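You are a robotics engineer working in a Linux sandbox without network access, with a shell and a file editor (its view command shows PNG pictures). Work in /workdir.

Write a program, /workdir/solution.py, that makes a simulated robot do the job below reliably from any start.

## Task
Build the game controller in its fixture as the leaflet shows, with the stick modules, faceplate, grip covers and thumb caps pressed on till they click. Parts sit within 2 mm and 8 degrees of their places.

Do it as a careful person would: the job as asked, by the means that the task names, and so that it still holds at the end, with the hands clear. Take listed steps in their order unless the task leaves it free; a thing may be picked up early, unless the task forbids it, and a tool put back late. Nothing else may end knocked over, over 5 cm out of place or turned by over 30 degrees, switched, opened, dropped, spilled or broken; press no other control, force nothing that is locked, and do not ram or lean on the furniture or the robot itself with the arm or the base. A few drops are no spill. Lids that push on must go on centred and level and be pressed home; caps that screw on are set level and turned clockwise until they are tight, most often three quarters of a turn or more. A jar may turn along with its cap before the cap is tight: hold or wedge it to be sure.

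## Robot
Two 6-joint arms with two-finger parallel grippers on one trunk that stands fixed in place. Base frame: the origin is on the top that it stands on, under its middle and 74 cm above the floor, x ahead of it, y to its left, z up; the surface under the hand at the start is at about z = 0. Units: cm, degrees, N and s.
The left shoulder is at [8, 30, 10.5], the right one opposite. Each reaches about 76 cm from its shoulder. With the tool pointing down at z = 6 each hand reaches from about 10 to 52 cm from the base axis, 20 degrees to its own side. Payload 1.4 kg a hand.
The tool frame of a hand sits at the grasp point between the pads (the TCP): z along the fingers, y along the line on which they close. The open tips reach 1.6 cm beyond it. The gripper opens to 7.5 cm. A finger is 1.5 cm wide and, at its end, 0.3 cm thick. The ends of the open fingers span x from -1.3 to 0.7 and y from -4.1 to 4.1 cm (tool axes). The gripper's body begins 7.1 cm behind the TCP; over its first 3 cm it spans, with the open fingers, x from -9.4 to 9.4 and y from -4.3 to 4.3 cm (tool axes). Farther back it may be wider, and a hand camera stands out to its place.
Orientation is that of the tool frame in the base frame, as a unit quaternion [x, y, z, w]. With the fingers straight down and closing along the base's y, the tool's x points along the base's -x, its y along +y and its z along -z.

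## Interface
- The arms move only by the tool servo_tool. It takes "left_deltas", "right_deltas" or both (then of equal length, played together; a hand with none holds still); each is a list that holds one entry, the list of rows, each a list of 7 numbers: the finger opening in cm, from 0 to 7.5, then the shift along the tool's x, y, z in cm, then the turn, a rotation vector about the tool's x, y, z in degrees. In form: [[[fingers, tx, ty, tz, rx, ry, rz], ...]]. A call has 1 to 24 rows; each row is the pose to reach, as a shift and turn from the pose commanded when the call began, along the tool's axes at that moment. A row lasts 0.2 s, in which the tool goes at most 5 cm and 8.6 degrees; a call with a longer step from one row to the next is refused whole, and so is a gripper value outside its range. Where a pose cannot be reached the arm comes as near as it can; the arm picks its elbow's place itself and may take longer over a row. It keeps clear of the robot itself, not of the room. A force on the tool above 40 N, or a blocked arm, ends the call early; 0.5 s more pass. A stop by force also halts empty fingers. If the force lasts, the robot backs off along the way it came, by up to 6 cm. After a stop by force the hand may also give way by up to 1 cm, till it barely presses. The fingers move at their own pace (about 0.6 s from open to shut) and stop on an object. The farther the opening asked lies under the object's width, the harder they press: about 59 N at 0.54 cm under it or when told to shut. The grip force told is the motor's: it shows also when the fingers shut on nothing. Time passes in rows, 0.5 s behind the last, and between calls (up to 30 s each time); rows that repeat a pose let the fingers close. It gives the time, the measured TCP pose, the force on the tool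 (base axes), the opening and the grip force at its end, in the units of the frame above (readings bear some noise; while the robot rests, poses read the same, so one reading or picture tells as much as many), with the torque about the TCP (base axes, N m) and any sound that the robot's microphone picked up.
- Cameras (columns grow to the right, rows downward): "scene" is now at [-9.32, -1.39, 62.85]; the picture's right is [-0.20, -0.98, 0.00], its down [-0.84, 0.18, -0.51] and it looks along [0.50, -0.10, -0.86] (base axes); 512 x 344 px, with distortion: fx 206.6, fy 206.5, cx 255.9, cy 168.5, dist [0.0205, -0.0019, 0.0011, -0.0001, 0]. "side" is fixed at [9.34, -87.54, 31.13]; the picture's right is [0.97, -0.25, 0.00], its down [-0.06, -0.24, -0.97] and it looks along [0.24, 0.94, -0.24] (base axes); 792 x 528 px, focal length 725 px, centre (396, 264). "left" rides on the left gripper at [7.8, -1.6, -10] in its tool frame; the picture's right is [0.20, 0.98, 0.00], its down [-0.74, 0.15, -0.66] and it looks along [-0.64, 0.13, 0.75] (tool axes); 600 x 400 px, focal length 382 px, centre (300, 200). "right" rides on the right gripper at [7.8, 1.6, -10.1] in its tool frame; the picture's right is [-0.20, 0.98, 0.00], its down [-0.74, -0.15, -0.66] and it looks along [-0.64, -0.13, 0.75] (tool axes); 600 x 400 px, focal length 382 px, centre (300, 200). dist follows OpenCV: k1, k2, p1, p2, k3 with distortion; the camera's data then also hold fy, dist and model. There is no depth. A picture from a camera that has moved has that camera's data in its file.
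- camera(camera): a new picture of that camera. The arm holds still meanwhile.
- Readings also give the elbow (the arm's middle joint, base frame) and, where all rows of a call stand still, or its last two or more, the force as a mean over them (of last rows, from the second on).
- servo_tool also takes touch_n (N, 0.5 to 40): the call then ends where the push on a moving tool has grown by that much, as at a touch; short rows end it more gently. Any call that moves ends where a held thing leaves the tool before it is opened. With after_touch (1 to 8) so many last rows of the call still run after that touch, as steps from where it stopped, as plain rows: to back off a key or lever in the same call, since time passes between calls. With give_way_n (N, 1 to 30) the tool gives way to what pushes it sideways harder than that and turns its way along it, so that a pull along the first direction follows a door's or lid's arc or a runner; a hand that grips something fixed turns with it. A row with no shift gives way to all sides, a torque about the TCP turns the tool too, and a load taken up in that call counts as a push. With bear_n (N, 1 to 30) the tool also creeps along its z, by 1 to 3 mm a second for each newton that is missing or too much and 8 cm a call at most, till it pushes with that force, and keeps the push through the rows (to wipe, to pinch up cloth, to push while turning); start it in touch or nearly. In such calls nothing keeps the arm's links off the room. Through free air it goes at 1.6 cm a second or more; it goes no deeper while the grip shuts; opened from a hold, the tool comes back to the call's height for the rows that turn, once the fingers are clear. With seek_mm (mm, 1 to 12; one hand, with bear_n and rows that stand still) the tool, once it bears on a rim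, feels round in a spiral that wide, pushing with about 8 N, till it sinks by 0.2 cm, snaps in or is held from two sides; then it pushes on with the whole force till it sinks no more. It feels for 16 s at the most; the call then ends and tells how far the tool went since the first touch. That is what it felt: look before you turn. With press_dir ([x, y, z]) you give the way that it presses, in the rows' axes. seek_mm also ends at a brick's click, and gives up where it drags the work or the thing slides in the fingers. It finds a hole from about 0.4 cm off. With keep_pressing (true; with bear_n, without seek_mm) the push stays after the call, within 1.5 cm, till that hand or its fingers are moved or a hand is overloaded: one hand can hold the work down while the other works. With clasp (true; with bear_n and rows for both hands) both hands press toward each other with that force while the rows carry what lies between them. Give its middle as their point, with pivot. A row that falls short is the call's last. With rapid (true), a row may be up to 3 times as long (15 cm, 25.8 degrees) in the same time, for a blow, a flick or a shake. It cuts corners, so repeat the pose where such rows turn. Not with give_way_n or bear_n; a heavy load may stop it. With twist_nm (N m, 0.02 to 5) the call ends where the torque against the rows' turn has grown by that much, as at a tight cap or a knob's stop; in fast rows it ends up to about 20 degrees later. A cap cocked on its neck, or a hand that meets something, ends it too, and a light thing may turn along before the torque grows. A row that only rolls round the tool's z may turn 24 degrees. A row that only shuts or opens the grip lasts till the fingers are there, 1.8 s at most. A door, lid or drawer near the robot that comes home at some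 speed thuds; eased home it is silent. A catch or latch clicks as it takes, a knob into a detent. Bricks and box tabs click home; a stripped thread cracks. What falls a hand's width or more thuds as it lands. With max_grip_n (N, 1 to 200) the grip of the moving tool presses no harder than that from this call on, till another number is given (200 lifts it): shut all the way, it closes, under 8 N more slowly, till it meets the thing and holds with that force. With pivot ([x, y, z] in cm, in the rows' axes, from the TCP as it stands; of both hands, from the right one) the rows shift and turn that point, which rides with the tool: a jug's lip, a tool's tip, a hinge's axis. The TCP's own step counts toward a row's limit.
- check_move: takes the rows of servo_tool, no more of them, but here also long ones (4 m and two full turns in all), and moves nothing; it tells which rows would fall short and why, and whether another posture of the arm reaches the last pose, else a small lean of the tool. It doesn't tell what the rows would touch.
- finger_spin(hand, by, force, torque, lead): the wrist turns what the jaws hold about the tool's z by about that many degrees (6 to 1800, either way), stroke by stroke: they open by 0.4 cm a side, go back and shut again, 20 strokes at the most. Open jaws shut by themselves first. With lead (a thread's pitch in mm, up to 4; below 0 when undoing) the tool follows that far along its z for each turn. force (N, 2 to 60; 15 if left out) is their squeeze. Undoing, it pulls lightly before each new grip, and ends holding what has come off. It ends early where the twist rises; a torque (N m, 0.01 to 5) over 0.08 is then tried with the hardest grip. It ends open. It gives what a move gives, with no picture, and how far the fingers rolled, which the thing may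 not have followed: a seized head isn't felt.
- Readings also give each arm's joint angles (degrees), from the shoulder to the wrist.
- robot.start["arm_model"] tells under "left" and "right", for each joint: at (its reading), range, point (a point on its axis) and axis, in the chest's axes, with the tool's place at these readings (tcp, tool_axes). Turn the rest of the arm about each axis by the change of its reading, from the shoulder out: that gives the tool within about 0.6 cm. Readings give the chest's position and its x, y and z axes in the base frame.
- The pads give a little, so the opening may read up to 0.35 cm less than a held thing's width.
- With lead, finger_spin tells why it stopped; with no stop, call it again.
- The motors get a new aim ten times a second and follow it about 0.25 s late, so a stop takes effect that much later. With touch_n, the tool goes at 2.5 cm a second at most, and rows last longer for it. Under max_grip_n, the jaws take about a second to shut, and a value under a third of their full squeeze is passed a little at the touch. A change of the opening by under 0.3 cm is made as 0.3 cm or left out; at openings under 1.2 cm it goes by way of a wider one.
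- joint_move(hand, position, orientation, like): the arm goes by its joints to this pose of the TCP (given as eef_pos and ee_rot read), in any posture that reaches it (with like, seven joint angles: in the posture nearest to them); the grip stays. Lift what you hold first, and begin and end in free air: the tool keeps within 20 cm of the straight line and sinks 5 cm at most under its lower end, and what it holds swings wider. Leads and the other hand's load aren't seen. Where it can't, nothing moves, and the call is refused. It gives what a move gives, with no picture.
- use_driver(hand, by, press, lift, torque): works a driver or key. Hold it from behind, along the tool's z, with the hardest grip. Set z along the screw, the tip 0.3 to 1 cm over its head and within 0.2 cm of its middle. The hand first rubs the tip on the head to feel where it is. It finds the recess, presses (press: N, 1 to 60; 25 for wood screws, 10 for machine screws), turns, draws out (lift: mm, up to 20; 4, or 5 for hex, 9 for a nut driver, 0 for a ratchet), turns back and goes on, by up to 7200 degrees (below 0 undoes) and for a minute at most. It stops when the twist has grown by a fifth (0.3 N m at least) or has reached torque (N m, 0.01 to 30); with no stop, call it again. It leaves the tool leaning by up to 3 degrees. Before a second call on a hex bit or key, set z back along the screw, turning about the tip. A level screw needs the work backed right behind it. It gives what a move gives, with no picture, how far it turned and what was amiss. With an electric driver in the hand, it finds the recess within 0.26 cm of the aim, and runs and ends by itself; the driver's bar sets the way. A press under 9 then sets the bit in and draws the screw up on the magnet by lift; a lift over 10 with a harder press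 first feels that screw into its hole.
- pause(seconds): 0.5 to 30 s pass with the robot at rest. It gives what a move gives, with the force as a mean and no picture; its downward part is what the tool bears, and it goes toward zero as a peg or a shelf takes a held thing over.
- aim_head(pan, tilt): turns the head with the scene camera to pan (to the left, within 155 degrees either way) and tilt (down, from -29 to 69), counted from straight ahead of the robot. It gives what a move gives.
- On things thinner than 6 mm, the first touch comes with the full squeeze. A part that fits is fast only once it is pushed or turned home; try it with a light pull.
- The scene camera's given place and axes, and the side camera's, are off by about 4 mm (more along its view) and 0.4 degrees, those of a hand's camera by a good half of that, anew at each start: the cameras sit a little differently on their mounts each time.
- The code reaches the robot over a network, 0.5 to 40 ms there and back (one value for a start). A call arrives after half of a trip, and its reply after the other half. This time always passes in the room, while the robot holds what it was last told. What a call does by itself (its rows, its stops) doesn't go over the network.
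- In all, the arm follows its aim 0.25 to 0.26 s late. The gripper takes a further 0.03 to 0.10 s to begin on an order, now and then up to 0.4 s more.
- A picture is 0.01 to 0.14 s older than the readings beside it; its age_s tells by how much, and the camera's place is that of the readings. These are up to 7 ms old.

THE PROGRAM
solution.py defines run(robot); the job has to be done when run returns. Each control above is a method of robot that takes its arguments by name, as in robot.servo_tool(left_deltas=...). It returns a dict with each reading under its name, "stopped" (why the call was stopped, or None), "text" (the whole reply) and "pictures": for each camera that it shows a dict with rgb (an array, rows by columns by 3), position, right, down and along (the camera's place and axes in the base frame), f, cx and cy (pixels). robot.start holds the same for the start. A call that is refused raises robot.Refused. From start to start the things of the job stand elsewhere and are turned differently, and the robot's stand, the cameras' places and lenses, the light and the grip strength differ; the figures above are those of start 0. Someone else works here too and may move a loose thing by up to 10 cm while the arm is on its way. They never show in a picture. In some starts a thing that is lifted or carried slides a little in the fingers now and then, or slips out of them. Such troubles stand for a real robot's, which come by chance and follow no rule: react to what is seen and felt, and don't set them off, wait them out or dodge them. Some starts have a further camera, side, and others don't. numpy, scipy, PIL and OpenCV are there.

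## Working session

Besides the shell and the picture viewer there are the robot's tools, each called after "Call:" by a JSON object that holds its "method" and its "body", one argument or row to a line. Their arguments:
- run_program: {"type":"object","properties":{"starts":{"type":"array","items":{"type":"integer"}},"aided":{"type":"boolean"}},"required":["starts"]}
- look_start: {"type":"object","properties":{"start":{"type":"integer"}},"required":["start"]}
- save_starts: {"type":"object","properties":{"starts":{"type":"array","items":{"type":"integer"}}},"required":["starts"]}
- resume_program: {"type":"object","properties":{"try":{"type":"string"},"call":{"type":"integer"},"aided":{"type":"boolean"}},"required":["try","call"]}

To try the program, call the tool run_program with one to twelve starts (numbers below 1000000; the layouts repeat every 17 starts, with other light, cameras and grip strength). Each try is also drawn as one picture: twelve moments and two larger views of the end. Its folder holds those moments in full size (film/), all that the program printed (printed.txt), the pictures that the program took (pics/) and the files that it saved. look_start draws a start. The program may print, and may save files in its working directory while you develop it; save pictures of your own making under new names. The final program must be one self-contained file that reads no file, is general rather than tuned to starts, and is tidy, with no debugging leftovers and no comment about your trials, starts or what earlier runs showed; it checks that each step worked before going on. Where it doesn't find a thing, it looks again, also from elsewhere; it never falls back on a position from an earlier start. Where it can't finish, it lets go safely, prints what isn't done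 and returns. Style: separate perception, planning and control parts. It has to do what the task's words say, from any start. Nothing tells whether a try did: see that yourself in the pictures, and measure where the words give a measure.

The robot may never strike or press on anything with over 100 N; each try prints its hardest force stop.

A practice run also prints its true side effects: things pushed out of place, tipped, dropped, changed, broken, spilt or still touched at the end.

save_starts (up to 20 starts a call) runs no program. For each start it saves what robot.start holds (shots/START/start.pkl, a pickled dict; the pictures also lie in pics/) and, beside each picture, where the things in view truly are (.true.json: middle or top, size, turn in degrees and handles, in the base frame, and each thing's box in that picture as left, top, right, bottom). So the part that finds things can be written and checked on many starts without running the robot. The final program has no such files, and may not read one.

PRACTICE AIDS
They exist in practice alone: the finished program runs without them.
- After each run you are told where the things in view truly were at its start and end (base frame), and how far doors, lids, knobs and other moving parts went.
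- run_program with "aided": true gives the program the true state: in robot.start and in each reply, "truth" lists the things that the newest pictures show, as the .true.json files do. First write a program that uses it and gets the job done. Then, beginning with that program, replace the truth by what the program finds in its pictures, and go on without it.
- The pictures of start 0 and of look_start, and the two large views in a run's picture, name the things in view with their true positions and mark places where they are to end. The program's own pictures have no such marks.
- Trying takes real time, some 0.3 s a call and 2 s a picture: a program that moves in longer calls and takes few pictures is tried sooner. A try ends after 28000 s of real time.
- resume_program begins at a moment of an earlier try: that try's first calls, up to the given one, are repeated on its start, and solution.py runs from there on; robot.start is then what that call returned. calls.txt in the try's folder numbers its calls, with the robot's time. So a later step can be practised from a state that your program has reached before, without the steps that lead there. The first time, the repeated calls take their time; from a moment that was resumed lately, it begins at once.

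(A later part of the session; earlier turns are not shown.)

```bash
cd /workdir; cat src/50_space* src/55_grasps*
```

```text
# =====================================================================================
# Planning, part 1: the room that the arms have
# =====================================================================================

DOWN = np.diag([-1.0, 1.0, -1.0])


def finger_points():
    points = []
    for z in (TIP, 1.2, 0.8, 0.3, -0.3, -1.2, -2.2, -3.3, -5.2, -7.6):
        back, front, inner, outer = (np.interp(z, FINGER_SECTIONS[:, 0], column) for column in FINGER_SECTIONS.T[1:])
        count = 2 + int((front - back) / (0.35 if z > -1 else 1.2))
        points += [(x, y, z) for x in np.linspace(back, front, count) for y in (inner, outer)]
    return np.array(points)


FINGER_POINTS = finger_points()
BODY_POINTS = np.array([(x, y, z) for z in (-7.1, -10.0, -13.0) for x in np.linspace(-9.4, 9.4, 7) for y in (-4.3, 0, 4.3)])


def hand_points(opening):
    one = FINGER_POINTS + (0, opening / 2, 0)
    return np.vstack([one, one * (1, -1, 1)])


def keeps_off_itself(arm, joints, tools):
    """Whether camera, wrist and fingers keep their distances from the arm's base and upper arm."""
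    points = carried(tools, np.array([arm.calibration.mount[:3, 3], (-4.5, 0, -9), (-4.5, 0, -16),
                                      (0, 2, 0), (0, -2, 0), (-8, 3, -7), (-8, -3, -7)]))
    clear = True
    for a, b, least in ((joints[..., :1, :] * (1, 1, 0), joints[..., :1, :] + (0, 0, 4), (10, 9, 9, 9, 9, 9, 9)),
                        (joints[..., 1:2, :], joints[..., 2:3, :], (7.6, 13.5, 13.5, 8, 8, 8, 8))):
        share = np.clip(((points - a) * (b - a)).sum(-1) / ((b - a) ** 2).sum(-1), 0, 1)
        clear = clear & (np.linalg.norm(points - a - share[..., None] * (b - a), axis=-1) > least).all(-1)
    return clear


class Space:
    """A height map of the table, grown by the margins for fingers, hand and links."""

    def __init__(self, heights):
        coarse = heights.reshape(CELLS[0] // 5, 5, CELLS[1] // 5, 5).max((1, 3))
        self.close = cv2.dilate(heights, disc(2)), CELL
        self.near = cv2.dilate(coarse, disc(2)), 5 * CELL
        self.far = cv2.dilate(coarse, disc(9)), 5 * CELL

    @staticmethod
    def over(layer, points):
        """How far the lowest of each set of points is above a layer."""
        heights, size = layer
        return (points[..., 2] - heights[cells_of(points, size)]).min(-1)

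    def bulk_is_clear(self, arm, q, tools):
        """Whether the hand's body and the links keep off the things and the arm's own base."""
        joints = arm.chain.forward(q)[1]
        links = np.concatenate([joints[..., 2:, :], (joints[..., 1:3, :] + joints[..., 2:4, :]) / 2], -2)
        return ((self.over(self.near, carried(tools, BODY_POINTS)) > 1.0) & (self.over(self.far, links) > 5.0)
                & keeps_off_itself(arm, joints, tools))

    def is_free(self, arm, q, points, margin=1.2):
        """Whether the arm, with these points in its hand, has room to travel at these readings."""
        tools = arm.calibration.tool(q)
        return self.bulk_is_clear(arm, q, tools) & (self.over(self.near, carried(tools, points)) > margin)

    def route(self, arm, goal, points):
        """Joint waypoints to a goal through free air, or None."""
        def raised(q, height):
            lifted, reached = arm.calibration.joints(flat(z=height) @ arm.calibration.tool(q))
            return [lifted] if reached else []

        def drawn_in(q):
            return [np.r_[q[0], arm.park[1:5], q[5]]]

        def ways():
            yield []
            for height in (2, 4, 8):
                yield from (raised(arm.q, height) + raised(goal, height), raised(arm.q, height), raised(goal, height))
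            for out, back in product(([], raised(arm.q, 3)), ([], raised(goal, 3))):
                for between in (drawn_in(arm.q), drawn_in(goal), drawn_in(arm.q) + drawn_in(goal)):
                    yield out + between + back
            chance = np.random.default_rng(0)
            for k in range(400):
                near = [q + chance.uniform(0, 0.8) * (drawn_in(q)[0] - q) + chance.normal(0, 10, 6) for q in (arm.q, goal)]
                yield raised(arm.q, 2)[:k % 2] + list(np.clip(near, arm.chain.low + 5, arm.chain.high - 5)) + raised(goal, 2)[:k // 2 % 2]

        for way in ways():
            stops = np.array([arm.q, *way, goal])
            path = np.vstack([np.linspace(a, b, 2 + int(np.abs(b - a).max() / 1.5)) for a, b in zip(stops, stops[1:])])
            places = arm.calibration.tool(path)[:, :3, 3]
            from_ends = np.minimum(*(np.linalg.norm(places - places[k], axis=1) for k in (0, -1)))
            if (self.is_free(arm, path, points, np.minimum(from_ends / 3, 1.5)) | (from_ends < 1.0)).all():
                return list(stops[1:])
        return None


def space_for(arm, other, heights):
    """The room of one arm between the things and the other arm, parked."""
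    heights = heights.copy()
    tool, joints, _ = other.chain.forward(other.park)
    for radius, place in ((9.0, joints[0]), (13.0, tool[:3, 3])):
        raise_to(heights, post(radius, 0, TALL, STEEL), flat(*place[:2]))
    return Space(heights)


def attitudes(yaws, pitches, rolls=(0,)):
    """Tool orientations: turned from pointing down, and leaning away from the camera by the pitch."""
    return np.array([rot((0, 0, yaw)) @ rot((0, -pitch, 0)) @ rot((roll, 0, 0)) @ DOWN
                     for yaw in yaws for pitch in pitches for roll in rolls])


def viewpoints(arm, space, point, distances, turns, row=0.18):
    """Readings and tool poses at which the hand's camera has a point in front of the fingers."""
    sight = apply(arm.calibration.camera(), np.outer(distances, unit(np.array([0.0, -row, 1.0]))))
    tools = np.tile(np.eye(4), (len(turns), len(sight), 1, 1))
    tools[..., :3, :3] = turns[:, None]
    tools[..., :3, 3] = point - sight @ np.swapaxes(turns, 1, 2)
    q, reached = arm.calibration.joints(tools.reshape(-1, 4, 4))
    q, tools = q[reached], tools.reshape(-1, 4, 4)[reached]
    free = space.is_free(arm, q, hand_points(7.5)[::3])
    return q[free], tools[free]


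def shown_well(view, cameras, points):
    """How well, from 0 to 1, cameras like this view's show points on the table."""
    offsets = points - cameras[:, None, :3, 3]
    local = offsets @ cameras[:, :3, :3]
    x, y = np.moveaxis(np.clip(view.project(local), 0, (view.width - 1, view.height - 1)).astype(int), -1, 0)
    masked = grown(view.hidden | np.pad(np.zeros((view.height - 2, view.width - 2), bool), 1, constant_values=True), 12)
    return ~masked[y, x] * looks_from(-offsets)


def plan_survey(spaces, view, points, limit, chance):
    """Arms and readings for views that together show these points, each from two sides."""
    turns = attitudes(range(0, 360, 30), (-50, -35, -20, -5, 10), (-25, 0, 25))
    options, quality = [], []
    for (arm, space), point in product(spaces.items(), chance.permutation(points)[:70]):
        q, tools = viewpoints(arm, space, point, (22, 28, 34), turns[chance.random(len(turns)) < 0.4], row=0.3)
        cameras = tools @ arm.calibration.camera()
        chosen = chance.permutation(np.flatnonzero((cameras[:, 2, 2] < -0.5) & (tools[:, 2, 3] > 6)))[:10]
        options += [(arm, each) for each in q[chosen]]
        quality.append(shown_well(view, cameras[chosen], points))
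    quality, need, plan = np.concatenate(quality), np.full(len(points), 2.0), []
    while options and len(plan) < limit:
        gains = (need ** 2 - np.maximum(need - quality, 0) ** 2).sum(1)
        best = gains.argmax()
        if gains[best] < 0.025 * len(points):
            break
        plan.append(options[best])
        need, quality[best] = np.maximum(need - quality[best], 0), 0
    return plan
# =====================================================================================
# Planning, part 2: which arm takes a part, how, and where it puts it
# =====================================================================================

PAD_SPOT = np.array([0.02, 0.0, TIP - 0.25])
STEEPEST_LEAN = 50


class Grasps:
    """Ways to pinch a shape: tool poses in the part's frame, each with a width and a cost."""

    def __init__(self, tools, widths, costs):
        self.tools, self.widths, self.costs = tools, widths, costs

    def __getitem__(self, chosen):
        return Grasps(self.tools[chosen], self.widths[chosen], self.costs[chosen])


@lru_cache(None)
def grasps_of(shape):
    """All the pinches of a shape, at any lean about the closing line, that keep the fingers off the rest of it."""
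    body = np.concatenate([shape.mesh.edges[:, 0] * share + shape.mesh.edges[:, 1] * (1 - share) for share in (0, 0.3, 0.5, 0.7)])
    options = []
    for x, y, direction, width, heights, handicap in shape.pinches:
        flips = (0, 180) if len(shape.turns) == 1 else (0,)
        for height, flip, lean, offset in product(heights, flips, range(-180, 180, 10), (0, -0.3, 0.3)):
            turn = rot((0, 0, direction - 90 + flip)) @ rot((0, -lean, 0)) @ DOWN
            tool = pose((x, y, height), turn) @ pose(-PAD_SPOT - (offset, 0, 0))
            along, across, deep = apply(inv(tool), body).T
            back, front = (np.interp(deep, FINGER_SECTIONS[:, 0], FINGER_SECTIONS[:, k]) for k in (1, 2))
            struck = (np.abs(across) > width / 2 + 0.15) & (deep < TIP + 0.15) & (along > back - 0.15) & (along < front + 0.15)
            if not struck.any():
                options.append((tool, width, handicap + 2 * (height - heights[0]) + 3 * abs(offset)))
    return Grasps(*map(np.array, zip(*options)))


def handling_costs(arm, space, tools, openings, rise, gap):
    """How awkward it is to come down from a rise to each tool pose; infinite where it can't be done."""
    shape, tools = tools.shape[:-2], tools.reshape(-1, 4, 4)
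    openings, costs = np.broadcast_to(openings, shape).ravel(), np.full(len(tools), np.inf)
    left = np.flatnonzero((tools[:, 2, 2] < -np.cos(STEEPEST_LEAN * DEG)) & (np.abs(tools[:, 2, 1]) < 0.5))
    for height in (rise, 0):
        q, reached = arm.calibration.joints(flat(z=height) @ tools[left], 5.0)
        left, q = left[reached], q[reached]
        clear = space.bulk_is_clear(arm, q, flat(z=height) @ tools[left])
        left, q = left[clear], q[clear]
    points = carried(tools[left], hand_points(0))
    points += tools[left, None, :3, 1] * openings[left, None, None] * np.repeat([0.5, -0.5], len(FINGER_POINTS))[:, None]
    room, wide_room = (space.over(layer, points) for layer in (space.close, space.near))
    pitch = np.arcsin(-tools[left, 2, 0]) / DEG
    slack = np.minimum(q - arm.chain.low, arm.chain.high - q).min(1)
    body_room = space.over(space.near, carried(tools[left], BODY_POINTS))
    awkward = (((pitch + 8) / 20) ** 2 + (tools[left, 2, 1] / 0.15) ** 2 + np.maximum(15 - slack, 0) / 5
               + np.maximum(0.3 - room, 0) * 4 + 0.5 * (wide_room < 0) + np.maximum(3 - body_room, 0) / 2)
    costs[left] = np.where(room > gap, awkward, np.inf)
    return costs.reshape(shape)


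def pick_costs(arm, space, places, grasps):
    """Costs, by place and grasp, of taking a part there, and the openings with which to come down."""
    tools = places[:, None] @ grasps.tools
    wide = handling_costs(arm, space, tools, grasps.widths + 1.2, 3.0, 0.12)
    narrow, blocked = np.full(wide.shape, np.inf), np.isinf(wide)
    widths = np.broadcast_to(grasps.widths, wide.shape)
    narrow[blocked] = handling_costs(arm, space, tools[blocked], widths[blocked] + 0.5, 3.0, 0.12) + 3
    return np.minimum(wide, narrow), widths + np.where(blocked, 0.5, 1.2)


def seat_costs(arm, space, seats, step, grasps):
    """Costs, by seat and grasp, of bringing a part into it."""
    tools = (flat(z=step.release) @ seats)[:, None] @ grasps.tools
    return handling_costs(arm, space, tools, grasps.widths + 0.5, step.entry + 2.0, 0.08)


def free_spots(world, heights, shape, arms, count):
    """Flat, empty places on the table or a tray, as handy to both arms as there are."""
    coarse = heights.reshape(CELLS[0] // 5, 5, CELLS[1] // 5, 5).max((1, 3))
    room = disc(int((shape.size / 2 + 2.0) / COARSE))
    free = (cv2.dilate(coarse, room) - cv2.erode(coarse, room) < 0.05) & (coarse < TRAY_FLOOR + 0.05) & (GROUND[..., 0] > 10)
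    reach = np.max([np.abs(np.linalg.norm(GROUND[..., :2] - arm.chain.points[0, :2], axis=-1) - 30) for arm in arms], 0)
    found = peaks(np.where(free, -reach, -np.inf), count, 8)
    return [GROUND[row, column] + (0, 0, coarse[row, column]) for column, row in found if free[row, column]]


class Move:
    """An arm's grasp of a thing, and the pose in which to put it down, unless it goes straight to its seat."""

    def __init__(self, cost, arm, place, grasp, opening, spot=None):
        self.cost, self.arm, self.place, self.grasp, self.opening, self.spot = cost, arm, place, grasp, opening, spot


class Planner:
    """Finds the best next move of a thing toward a step's seat."""

    DETOUR = 4.0

    def __init__(self, world, spaces, thing, step):
        self.world, self.spaces, self.thing, self.shape = world, spaces, thing, thing.shape
        self.grasps = grasps_of(self.shape)
        self.places = levelled(thing) @ self.shape.turns
        seats = world.fixture @ step.seat @ self.shape.turns
        self.picks = {arm: pick_costs(arm, space, self.places, self.grasps) for arm, space in spaces.items()}
        self.seatings = {arm: seat_costs(arm, space, seats, step, self.grasps).min(0) * 1.5 + self.grasps.costs
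                         for arm, space in spaces.items()}

    def move_with(self, arm, onward, spots=None):
        """The best move of an arm, given each grasp's cost after the pick."""
        costs, openings = self.picks[arm]
        total = costs + onward
        turn, grasp = np.unravel_index(total.argmin(), total.shape)
        return Move(total.min(), arm, self.places[turn], self.grasps[grasp], openings[turn, grasp], None if spots is None else spots[grasp])

    def best(self):
        moves = [self.move_with(arm, onward) for arm, onward in self.seatings.items()]
        if min(move.cost for move in moves) > 2 * self.DETOUR + 2:
            moves += self.detours()
        move = min(moves, key=lambda move: move.cost)
        return move if np.isfinite(move.cost) else None

    def detours(self):
        """Moves that put the thing down in a better place, upright if that can be done, else more upright."""
        spots = free_spots(self.world, self.world.heights(self.thing), self.shape, self.spaces, 5)
        places = np.array([flat(*spot, yaw) @ self.shape.rests[0] for spot in spots for yaw in range(0, 360, 30)]).reshape(-1, 4, 4)
        after = np.full(len(places), np.inf)
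        for arm, seating in self.seatings.items():
            fit = np.isfinite(seating)
            costs = pick_costs(arm, self.spaces[arm], places, self.grasps[fit])[0] + seating[fit]
            after = np.minimum(after, costs.min(1, initial=np.inf))
        if self.shape.round:
            after = np.repeat(after.reshape(-1, 12).min(1), 12)
        if np.isinf(after).all():
            return []
        for lean in range(0, max(int(tilt_of(self.thing.at)) - 35, 1), 10):
            leans = [pose(rotation=rot(lean * np.array(axis))) for axis in ((1, 0, 0), (-1, 0, 0), (0, 1, 0), (0, -1, 0))[:4 if lean else 1]]
            leaning = np.concatenate([places @ flat(z=-lowest(turn, self.shape.hull)) @ turn for turn in leans])
            moves = []
            for arm, space in self.spaces.items():
                able = np.isfinite(self.picks[arm][0]).any(0)
                costs = np.full((len(leaning), len(able)), np.inf)
                costs[:, able] = handling_costs(arm, space, leaning[:, None] @ self.grasps.tools[able], self.grasps.widths[able] + 1.2, 3.0, 0.12)
                costs = 0.5 * costs + np.tile(after, len(leans))[:, None] + self.grasps.costs + self.DETOUR + lean / 3
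                moves.append(self.move_with(arm, costs.min(0), leaning[costs.argmin(0)]))
            if any(np.isfinite(move.cost) for move in moves):
                return moves
        return []


def levelled(thing):
    """A thing's pose; a round one is spun about its own axis till its y is level."""
    if not thing.shape.round or tilt_of(thing.at) < 3:
        return thing.at
    return thing.at @ flat(yaw=np.arctan2(thing.at[2, 1], thing.at[2, 0]) / DEG)
```

```bash
cd /workdir; cat runs/018_start32/log.txt | cut -c1-140 | head -230
```

```text
105 missing []
130 ===== 0 rumble motor
134 inspect (0.72, array([-0.02,  0.15,  0.01]), 0.1)
134 MOVE left 1.6 [46.47 29.81  0.73] None
137 follow 0.7 [ 0.19  0.09 -2.09 -0.32 -0.   -0.25]
138 trim [ 1.2  0.5 -0.2 -0.1  0.  -0.1]
139 trim [ 0.1  1.5 -0.1 -0.1  0.1 -0. ]
140 trim [ 0.   0.  -0.1 -0.1  0.1 -0.1]
142 follow 0.61 [-0.17  0.22 -0.25  0.32  0.28 -0.11]
142 trim [-2.9  3.8 -4.1  0.2  0.2 -0.1]
143 trim [ 2.3  0.9  2.  -0.3 -0.1  0. ]
144 trim [ 0.1  0.7  0.1 -0.4  0.1  0.1]
145 grip 1.52 1.6 30.4
146 hold 0.72 [-0.04  0.02 -0.01 -0.03 -1.1   0.35]
149 track 0.61 0.8 [-0.04 -0.01 -0.04 -0.09 -0.58 -0.16] [ 0.07  0.   -0.2  -1.37 -2.26  0.06]
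151 track 0.73 0.76 [ 0.    0.    0.   -0.01 -0.01 -0.03] [ 0.02  0.01 -0.03 -0.12 -0.09  0.06]
151 trim [-3.3 -2.5 -0.7 -0.  -0.6 -0.3]
152 trim [-0.1 -2.  -0.4  0.1 -0.6 -0.3]
153 trim [ 1.4 -1.2  0.9  0.1 -0.7 -0.7]
154 trim [-1.  -2.8 -0.4  0.2 -0.6 -0.6]
156 track 0.78 0.79 [ 0.01  0.    0.   -0.03 -0.15  0.02] [ 0.02 -0.   -0.01 -0.62 -0.21  0.18]
156 trim [-1.1  1.7  1.2  0.3 -0.5 -0.3]
157 trim [-1.2 -0.  -0.6  0.3 -0.5  0.1]
158 trim [-0.8 -0.8  0.6  0.3 -0.5  0.1]
159 trim [-1.7 -4.8 -0.8  0.4 -0.5 -0.3]
161 track 0.77 0.79 [ 0.   0.   0.   0.  -0.1 -0. ] [ 0.02  0.01 -0.03  0.01 -0.23 -0.03]
161 trim [-1.4  4.4 -0.   0.6 -0.5 -0.1]
162 trim [ 3.7  0.4  0.9  0.2 -0.5 -0. ]
163 trim [-0.7  0.9 -0.9  0.3 -0.3 -0.1]
164 trim [ 0.   1.7  1.3  0.3 -0.3  0.1]
166 track 0.78 0.77 [ 0.   -0.    0.   -0.03 -0.04 -0.05] [ 0.02  0.   -0.02  0.03 -0.18  0.29]
166 trim [ 1.1 -0.1  0.3  0.4 -0.4  0.5]
167 trim [ 0.7 -6.6  0.1  0.4 -0.4  0.2]
168 trim [ 1.7  3.7  0.1  0.3 -0.5  0.6]
169 trim [ 0.1  2.   0.2  0.  -0.4 -0.2]
171 track 0.79 0.8 [ 0.   -0.    0.   -0.01 -0.1  -0.04] [ 0.02  0.   -0.01 -0.12 -0.3  -0.  ]
171 trim [ 0.4  0.8  0.2  0.1 -0.4  0.5]
173 dip 0.51 0.46
174 track 0.74 0.75 [ 0.   -0.   -0.   -0.   -0.02 -0.09] [ 0.02  0.01 -0.04  0.78  0.08 -0.49]
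174 LOWERED [-0.1  -0.02  0.24 -0.06  1.07 -0.52] 0.43
178 CHECK 0.81 [ 0.    0.    0.03 -0.37 -0.69  0.09]
178 ===== 1 rumble motor
182 inspect (0.73, array([-0.03, -0.12,  0.01]), 0.0)
182 MOVE left 1.8 [16.43 38.12  0.73] None
185 follow 0.72 [ 0.04 -0.01 -2.08 -0.37  0.44 -0.59]
186 trim [ 0.1  0.1 -0.1 -0.1  0.1 -0.2]
188 follow 0.68 [ 0.07 -0.01  0.02  0.37 -0.19 -0.12]
188 trim [ 1.2  0.   0.4  0.2 -0.1 -0.1]
189 trim [-0.9 -0.5 -1.7 -0.1  0.1 -0.1]
190 trim [ 1.2  1.   1.7  0.5 -0.3 -0.3]
191 trim [-1.4 -1.3 -2.6 -0.3  0.2 -0.1]
192 trim [ 0.7  2.2  1.7  0.5 -0.2  0.2]
193 trim [-1.7 -0.9 -2.2 -0.2  0.1 -0.2]
195 grip 1.52 1.6 30.0
196 hold 0.73 [-0.02  0.04 -0.08 -0.03 -0.76  0.31]
199 track 0.74 0.76 [-0.01 -0.   -0.    0.05  0.22 -0.01] [-0.05  0.    0.08  1.42  0.43  0.54]
201 track 0.71 0.73 [-0.02 -0.   -0.01  0.04  0.3  -0.06] [-0.04 -0.01  0.09  1.08  0.25 -0.13]
201 trim [ 4.6  4.5  0.4 -0.  -0.6  0.1]
202 trim [-1.1 -0.9  0.8 -0.5 -0.1  0.2]
203 trim [-0.3 -0.7  0.7 -0.3 -0.2  0.5]
204 trim [-2.4 -3.7  0.1 -0.3 -0.2  0.1]
206 track 0.75 0.75 [-0.01 -0.01 -0.    0.02  0.2  -0.14] [-0.03 -0.01  0.05  0.86  0.21 -0.42]
206 trim [-0.2  1.3  0.3 -0.1 -0.1  0.6]
207 trim [ 0.8  2.8  0.3  0.  -0.1  1.2]
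208 trim [-0.7 -0.7 -0.4 -0.3 -0.   1. ]
209 trim [ 0.1  1.8 -0.1 -0.2 -0.1  0.8]
211 track 0.68 0.76 [-0.01 -0.   -0.    0.01  0.2  -0.03] [-0.02  0.01  0.04  1.51  0.23 -0.24]
211 trim [-1.4 -3.  -0.3 -0.1 -0.   1.1]
212 trim [-2.3 -4.  -0.4 -0.1 -0.1  0.7]
213 trim [ 0.6  1.6 -0.4  0.2 -0.2  0.8]
214 trim [-0.9 -1.1 -0.2 -0.  -0.1  0.5]
216 track 0.7 0.77 [-0.01 -0.01 -0.    0.02  0.21 -0.09] [-0.02  0.01  0.02  1.71  0.3  -0.48]
216 trim [-0.3  3.2 -0.3 -0.1 -0.2  0.2]
217 trim [-0.3  2.  -0.4  0.1 -0.1  1.4]
218 trim [-1.   4.  -0.3 -0.3 -0.   0.4]
219 trim [-2.2  0.3 -0.1 -0.3 -0.   0.3]
221 track 0.71 0.74 [-0.   -0.01 -0.    0.01  0.08 -0.13] [-0.07 -0.04  0.19  0.21 -0.06 -0.16]
221 trim [ 1.2 -2.   0.5 -0.4  0.1  0.1]
222 trim [ 2.2  3.3  0.3 -0.6  0.1 -0.6]
223 trim [ 0.6 -1.6  0.5 -0.9  0.2 -0.5]
224 trim [ 0.7 -0.1  0.5 -1.   0.2 -1. ]
226 track 0.74 0.75 [-0.01 -0.01 -0.    0.03  0.1  -0.2 ] [-0.02 -0.01  0.05  1.19 -0.09 -0.79]
226 trim [-0.6 -2.   0.6 -1.   0.2 -0.9]
227 trim [-0.1  0.8  0.4 -0.8  0.2 -0.8]
228 trim [-0.2 -0.7  0.4 -0.8  0.2 -0.6]
229 trim [-0.3 -0.7  0.4 -0.7  0.2 -0.6]
232 dip 0.48 0.52
233 track 0.75 0.79 [-0.01 -0.01 -0.01  0.    0.27 -0.12] [-0.02 -0.    0.02  1.1   0.23 -0.79]
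233 LOWERED [-0.04  0.03  0.21  0.91  0.61  0.78] 0.43
237 CHECK 0.78 [-0.    0.02  0.05 -0.15 -0.75  0.08]
237 ===== 2 battery pack
241 inspect (0.8, array([-0.07,  0.26, -0.01]), 0.4)
241 MOVE left 4.2 [45.5  22.61  0.46] None
243 follow 0.9 [ 0.07 -0.13 -1.94  0.02 -0.32 -0.27]
244 trim [ 0.5 -0.9  0.1  0.  -0.1 -0.1]
246 follow 0.89 [ 0.09 -0.08 -0.12  0.18 -0.31 -0.28]
246 trim [ 1.7 -1.2 -2.   0.1 -0.2 -0.2]
247 trim [ 0.1 -0.4  0.3  0.3 -0.  -0.2]
248 grip 4.51 4.6 29.7
249 hold 0.93 [-0.01  0.02 -0.02  0.11 -1.77  0.47]
252 track 0.93 0.95 [-0.   -0.   -0.01  0.15 -0.21  0.01] [ 0.05  0.02 -0.08  1.37 -1.1   0.72]
254 track 0.95 0.95 [ 0.01 -0.01  0.    0.01 -0.72 -0.03] [ 0.05  0.01 -0.05  0.51 -1.74  0.29]
254 trim [ 3.8 -2.2 -0.7 -0.2 -0.2 -0.2]
255 trim [ 0.   0.7 -0.5 -0.2  0.1 -0.4]
256 track 0.95 0.96 [ 0.01 -0.    0.    0.02 -0.76 -0.03] [ 0.05  0.01 -0.06  0.54 -1.89  0.3 ]
256 trim [-0.2 -0.8 -0.6 -0.2  0.1 -0.6]
258 dip 0.52 0.59
259 track 0.95 0.96 [ 0.01 -0.01  0.   -0.04 -0.01 -0.21] [ 0.02 -0.01  0.01 -0.25  1.68 -0.41]
259 LOWERED [-0.03 -0.01  0.2   0.37  1.18  0.23] 0.48
263 CHECK 0.96 [ 0.02 -0.01  0.02 -0.26  0.37 -0.47]
263 ===== 3 shoulder button
267 inspect (0.81, array([-0.09, -0.03, -0.  ]), 0.1)
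267 MOVE left 0.8 [18.56 53.05  0.79] None
269 follow 0.77 [-0.06  0.01 -2.37 -0.18  0.15 -0.3 ]
270 trim [-0.3  0.  -0.  -0.   0.  -0.1]
272 follow 0.71 [ 0.03  0.08 -0.09 -0.18  0.1  -0.19]
272 trim [ 0.4  1.3 -1.5 -0.1  0.1 -0.1]
273 trim [-1.9  1.6 -1.3 -0.1  0.1  0. ]
274 trim [-0.2  0.2 -1.7 -0.3 -0.1  0.1]
275 trim [ 1.5 -0.8 -1.7 -0.3 -0.1  0. ]
276 trim [ 0.3  0.1 -1.3 -0.1  0.1 -0.1]
277 trim [-0.5  0.5 -0.7 -0.1  0.1  0. ]
278 grip 1.27 1.33 26.7
279 hold 0.67 [-0.04  0.01  0.06  0.06  0.61  0.18]
283 track 0.81 0.83 [-0.01  0.    0.    0.07 -0.05  0.23] [-0.01  0.   -0.    0.11 -0.21  0.56]
285 track 0.79 0.8 [-0.    0.    0.    0.07 -0.07  0.11] [-0.    0.    0.01  0.16 -0.5   0.21]
285 trim [ 7.4 -5.9  0.4  0.1 -1.  -0.1]
286 trim [ 4.9 -1.3 -0.2  0.5 -0.7  0.1]
287 trim [ 0.5  0.5 -0.3  0.6 -0.5  0.2]
288 track 0.77 0.78 [-0.01  0.    0.    0.09 -0.06  0.07] [-0.01  0.01 -0.    0.18 -0.35  0.27]
288 trim [ 1.3  0.4 -0.3  0.6 -0.6  0.2]
289 trim [ 0.9  1.1 -0.3  0.7 -0.7 -0.1]
290 trim [ 0.2  0.4 -0.2  0.6 -0.7 -0.3]
291 track 0.75 0.76 [-0.01  0.    0.    0.08 -0.07  0.07] [-0.01  0.01 -0.01  0.14 -0.34  0.3 ]
291 trim [-0.4 -1.  -0.2  0.5 -0.6 -0.4]
292 trim [ 0.8 -0.9 -0.3  0.6 -0.6 -0.1]
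293 trim [ 0.8 -4.1 -0.5  0.5 -0.7 -0.3]
294 trim [ 0.7 -0.8 -0.7  0.8 -0.7 -0.3]
296 track 0.74 0.75 [-0.01  0.    0.    0.09 -0.06  0.07] [-0.01  0.01 -0.01  0.17 -0.34  0.26]
296 trim [-0.7  1.7 -0.6  0.8 -0.7 -0.3]
297 trim [ 1.8 -1.7 -0.2  0.4 -0.7 -0.2]
298 trim [-0.1  1.4 -0.3  0.7 -0.7 -0.5]
299 trim [ 1.1  2.4 -0.2  0.5 -0.8 -0.2]
301 track 0.73 0.75 [-0.01  0.    0.    0.1  -0.04  0.1 ] [-0.02  0.01 -0.01  0.19 -0.1   0.29]
301 trim [-1.8 -3.  -0.1  0.3 -0.8 -0.8]
302 trim [ 0.2 -2.6 -0.3  0.6 -0.8 -0.5]
303 trim [-0.9 -0.5  1.8  0.7 -0.7 -0.4]
304 trim [-0.7 -4.1 -0.6  0.7 -0.6 -0.3]
306 track 0.79 0.8 [-0.01  0.    0.    0.13 -0.04  0.05] [-0.01  0.    0.01  0.32 -0.17  0.21]
306 trim [ 0.6  3.6  0.8  0.9 -0.6  0.2]
307 trim [-1.5  0.5 -0.4  0.7 -0.7 -0.2]
308 trim [ 0.1  0.4 -0.4  0.8 -0.6  0.3]
310 dip 0.78 0.49
312 dip 0.32 0.01
313 track 0.79 0.81 [-0.01  0.    0.    0.08 -0.07  0.14] [-0.   -0.01  0.03  0.22 -0.28  0.39]
313 LOWERED [-0.05 -0.01  0.53 -0.84  0.84 -0.04] 0.71
317 CHECK 0.76 [-0.    0.   -0.1  -0.45  3.23 -0.45]
317 ===== 4 shoulder button
321 inspect None
321 TROUBLE the shoulder button is not where it was
```

```bash
cd /workdir; cat src/48_finding*; cat dev/ed.py
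```

```text
# =====================================================================================
# Perception, part 5: finding the trays and the parts
# =====================================================================================

TABLE_TONE = tones_of(TABLE)


def likeness(tones, paints):
    """How well tones agree, from 0 to 1, with a paint or with one paint for each of them."""
    wanted = tones_of(paints) - TABLE_TONE
    colourful = np.hypot(wanted[..., 1] - 0.2, wanted[..., 2])
    miss = tones - wanted
    light = (miss[..., 0] + 0.1 + 0.15 * colourful) / (0.55 + 0.45 * colourful)
    return 1 / (1 + (light ** 2 + (miss[..., 1] ** 2 + miss[..., 2] ** 2) / (0.12 + 0.38 * colourful) ** 2) ** 3)


def in_camera(view, items):
    return [(mesh, inv(view.camera) @ at) for mesh, at in items]


def unexplained(view, items):
    """Pixels that show neither the bare table nor a tray nor one of these known things."""
    drawing = Drawing(view, in_camera(view, items), (0, 0, view.width, view.height), view.up)
    drawn = drawing.face > 0
    drawn[drawn] = likeness(view.tones[drawn], drawing.paints[drawing.face[drawn]]) > 0.2
    return view.busy & ~grown(drawn, 2) & ~view.hidden


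def level_doubt(at, across, up, lean, turn):
    """Covariance, in a thing's frame, of errors across and up the table, in lean and in turn."""
    return carried_doubt(pose(rotation=at[:3, :3].T), spread(across, across, up, lean, lean, turn))


def locate(views, mesh, expected, doubt, others=(), stages=Fit.FINE, at=None):
    """Pose and covariance of a mesh from several pictures, with its edges' support in each."""
    prior = np.linalg.inv(doubt)
    at = expected if at is None else at
    information, pull, fits = prior.copy(), np.zeros(6), []
    for view in views:
        seen = inv(view.camera) @ at
        camera_doubt = carried_doubt(inv(seen), CAMERA_DOUBT)
        fit = Fit(view, mesh, seen, np.linalg.inv(information) + camera_doubt, in_camera(view, others), stages)
        gained, pulled = weakened(fit.information, fit.pull, camera_doubt)
        information, pull = information + gained, pull + pulled + gained @ twist_of(inv(expected) @ at)
        at = expected @ step_of(np.linalg.solve(information, pull))
        fits.append(fit)
    return at, np.linalg.inv(information), fits


def best_views(views, points, count):
    """The views that show most of these points from nearest by."""
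    middle = points.mean(0)
    merits = np.array([view.sample(view.hidden, points)[1].mean() ** 3 * view.quality(middle)
                       / np.linalg.norm(view.camera[:3, 3] - middle) for view in views])
    return [views[k] for k in np.argsort(-merits)[:count] if merits[k] > 0.25 * merits.max()]


def find_trays(views):
    """Poses of the trays: where the pictures have a tray's colour within a tray's outline, but not round it."""
    votes, weights = np.zeros((2,) + GROUND.shape[:2], np.float32)
    for view in views:
        labels, shown = view.sample(view.surfaces, GROUND + (0, 0, TRAY_FLOOR))
        weight = shown * view.quality(GROUND)
        votes += weight * np.array([0, -1, 1])[labels]
        weights += weight
    votes /= weights + 0.1
    x, y = np.mgrid[-32:33, -32:33] * COARSE
    scores = []
    for yaw in range(-90, 90, 3):
        beyond = (np.abs(apply(flat(yaw=-yaw), np.dstack([x, y, 0 * x]))[..., :2]) - np.ptp(TRAY.points, axis=0)[:2] / 2).max(-1)
        within, around = beyond < 0, (beyond > 0) & (beyond < 1.5)
        scores.append(cv2.filter2D(votes, -1, (within / within.sum() - around / around.sum()).astype(np.float32)))
    trays = []
    for column, row in peaks(np.max(scores, 0), 3, 36):
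        options = np.array(scores)[:, row, column]
        if options.max() > 0.7:
            at = flat(*GROUND[row, column], -90 + 3 * options.argmax())
            for stages in (Fit.ROUGH, Fit.FINE):
                at = locate(best_views(views, apply(at, TRAY.points), 5), TRAY, at, spread(0.4, 0.4, 0.01, 0.02, 0.02, 2), (), stages)[0]
            trays.append(at)
    return trays


class Patch:
    """The piece of a view round a place, shrunk, with maps of how like a shape's paints it looks."""

    def __init__(self, view, fresh, shape, place):
        local = apply(inv(view.camera), place)
        length = shape.size * view.f / local[2]
        self.view, self.shape, self.scale = view, shape, min(1.0, max(20.0, 4 * shape.size) / length)
        side = int(2.6 * length * self.scale) + 8
        corner = view.project(local) - side / 2 / self.scale
        self.window, self.f, self.centre = (0, 0, side, side), view.f * self.scale, (view.centre - corner) * self.scale
        crop = np.dstack([view.tones, fresh, ~view.hidden]).astype(np.float32)
        shrink = np.c_[self.scale * np.eye(2), -corner * self.scale]
        tones, rest = (cv2.warpAffine(layers, shrink, (side, side)) for layers in (crop[..., :3], crop[..., 3:]))
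        self.shown = rest[..., 1]
        self.likes = np.array([likeness(tones, paint) * rest[..., 0] for paint in shape.paints], np.float32)

    project, rays = View.project, View.rays

    def match(self, at, slide=True):
        """How well a drawing at this pose matches, at its best shift, and the pose so shifted."""
        seen = inv(self.view.camera) @ at
        drawing = Drawing(self, [(self.shape.mesh, seen)], self.window, self.view.up)
        drawn = drawing.face > 0
        ring = grown(drawn, 3) & ~grown(drawn, 1)
        if not drawn.any():
            return 0.0, at
        x, y, width, height = cv2.boundingRect(ring.astype(np.uint8))
        box = np.s_[y:y + height, x:x + width]

        def summed(image, mask):
            return cv2.matchTemplate(image if slide else image[box], mask[box].astype(np.float32), cv2.TM_CCORR)

        paint = np.abs(drawing.paints[:, None] - self.shape.paints).sum(-1).argmin(1)[drawing.face]
        within = sum(summed(like, drawn & (paint == k)) for k, like in enumerate(self.likes))
        score = (within / np.maximum(summed(self.shown, drawn), 0.6 * drawn.sum())
                 - summed(self.likes.max(0), ring) / np.maximum(summed(self.shown, ring), 0.6 * ring.sum()))
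        _, best, _, (column, row) = cv2.minMaxLoc(score)
        if not slide:
            return best, at
        middle = apply(at, self.shape.middle)
        pixel = self.view.project(apply(seen, self.shape.middle)) + np.array([column - x, row - y]) / self.scale
        return best, pose(self.view.point_at(pixel, middle[2]) - middle) @ at


class Search:
    """Looks for parts in some pictures, among what the known things don't explain."""

    STEP = 0.25

    def __init__(self, world, views, without=None, near=None, radius=None):
        self.world, self.views, self.without, self.floors = world, views, without, world.floors()
        known = world.items(without) + [(TRAY_RIM, tray) for tray in world.trays]
        self.fresh = {view: unexplained(view, known) for view in views}
        low, high = ((0, -75), (72, 75)) if near is None else (near[:2] - radius, near[:2] + radius)
        x, y = np.mgrid[low[0]:high[0]:self.STEP, low[1]:high[1]:self.STEP]
        self.grid = np.dstack([x, y, 0 * x])
        self.grid[..., 2] = self.floors[cells_of(self.grid)] + 0.8
        self.allowed = (world.backdrop[cells_of(self.grid, COARSE)] < 2.5) & (world.mounts[cells_of(self.grid)] == 0)
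        self.weights, self.samples = np.zeros(x.shape), []
        for view in views:
            layers, shown = view.sample(np.dstack([view.tones, self.fresh[view]]), self.grid)
            weight = shown * view.quality(self.grid)
            self.weights += weight
            chosen = (weight > 0) & (layers[..., 3] > 0) & self.allowed
            self.samples.append((chosen, layers[chosen, :3], weight[chosen]))

    def places(self, shape, count):
        """Places where the pictures agree on a blot of a shape's paints and size."""
        heat = np.zeros(self.weights.shape)
        for chosen, tones, weight in self.samples:
            heat[chosen] += weight * np.max([likeness(tones, paint) for paint in shape.paints], 0)
        heat /= self.weights + 0.15
        width = np.sqrt(shape.extent[:2].prod()) / self.STEP
        heat = cv2.GaussianBlur(heat, (0, 0), 0.3 * width) - cv2.GaussianBlur(heat, (0, 0), width)
        found = peaks(heat, count, int(0.6 * shape.size / self.STEP) + 2)
        return [self.grid[row, column] for column, row in found if heat[row, column] > max(0.08, 0.3 * heat.max())]

    def resting(self, shape, at):
        """The pose set down on what lies under it, and how far the part may be from that."""
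        under = self.floors[cells_of(apply(at, np.vstack([shape.hull, (shape.hull + shape.middle) / 2])))]
        floor = np.median(under)
        at = flat(z=floor + shape.stand - apply(at, shape.hull)[:, 2].min()) @ at
        if shape.stand:
            return at, level_doubt(at, 0.5, 0.6, 3, 8)
        return at, level_doubt(at, 0.5, *((0.05, 0.3) if np.ptp(under) < 0.1 else (0.3, 12)), 8)

    def assess(self, shape, at, views):
        """The thing that results from fitting a shape, beginning at this pose."""
        middle = apply(at, shape.middle)
        others = neighbours(self.world, middle, shape.size + 2, self.without)
        expected, doubt = self.resting(shape, at)
        at = locate(views[:1], shape.mesh, expected, doubt, others, Fit.ROUGH if shape.size > 4 else Fit.FINE, at)[0]
        at, doubt, fits = locate(views, shape.mesh, expected, doubt, others, at=at)
        scores = [fit.support + Patch(view, self.fresh[view], shape, middle).match(view.camera @ fit.at, False)[0]
                  for view, fit in zip(views, fits)]
        return Thing(shape, at, doubt, np.mean(scores) / 2)

    def recognise(self, shape, place, rests):
        """The likeliest thing of this shape at a place, lying in one of these ways, or None."""
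        views = best_views(self.views, place + 0.4 * (shape.hull - shape.middle) @ np.diag([1, 1, 0]), 3)
        if not views:
            return None
        patch, options = Patch(views[0], self.fresh[views[0]], shape, place), []
        for rest in rests:
            period = 360 // len(shape.turns) if abs(rest[2, 2]) > 0.99 else 360
            for yaw in range(0, period, 8 if shape.size > 10 else 15):
                options.append(patch.match(self.resting(shape, flat(*place[:2], 0, yaw) @ rest)[0]))
        options.sort(key=lambda option: -option[0])
        chosen = []
        for score, at in options:
            if score > max(0.25, options[0][0] - 0.2) and all(turned_apart(shape, at, other) > 35 for other in chosen):
                chosen.append(at)
        things = [self.assess(shape, self.resting(shape, at)[0], views) for at in chosen[:3 + len(rests)]]
        return max(things, key=lambda thing: thing.score + 0.06 * (tilt_of(thing.at) < 30), default=None)


def turned_apart(shape, one, other):
    """The angle between two poses of a shape, but for its symmetry."""
    traces = np.einsum("ij,kji->k", (inv(one) @ other)[:3, :3], shape.turns[:, :3, :3])
    return np.arccos(np.clip((traces.max() - 1) / 2, -1, 1)) / DEG


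def overlap(one, other):
    """Whether two things can't both be there."""
    return any((np.abs(apply(inv(a.at), b.middle) - a.shape.middle)[:2] < a.shape.extent[:2] / 2 + 0.2).all()
               for a, b in ((one, other), (other, one)))


def identify(world, views, wanted, near=None, radius=None):
    """Adds to the world those of the wanted shapes that the pictures show: large ones and upright ones first."""
    wanted = list(wanted)
    for smallest, rests, least in ((5, 1, 0.5), (0, 1, 0.55), (0, None, 0.45)):
        shapes = {shape: wanted.count(shape) for shape in wanted if shape.size > smallest}
        if not shapes:
            continue
        search = Search(world, views, None, near, radius)
        found = [search.recognise(shape, place, shape.rests[:rests]) for shape, count in shapes.items()
                 for place in search.places(shape, 6 + count)]
        for thing in sorted(filter(None, found), key=lambda thing: -thing.score):
            if thing.score > least and thing.shape in wanted and not any(overlap(thing, other) for other in world.loose):
                world.loose.append(thing)
                wanted.remove(thing.shape)
    return wanted
def sub(p,*pairs):
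    p='/workdir/src/'+p;t=open(p).read()
    for a,b in zip(pairs[::2],pairs[1::2]):
        assert a in t,(p,a)
        t=t.replace(a,b)
    open(p,'w').write(t)
def between(p,a,b,new):
    p='/workdir/src/'+p;t=open(p).read();i=t.index(a);j=t.index(b,i+1) if b else len(t)
    open(p,'w').write(t[:i]+new+t[j:])
```

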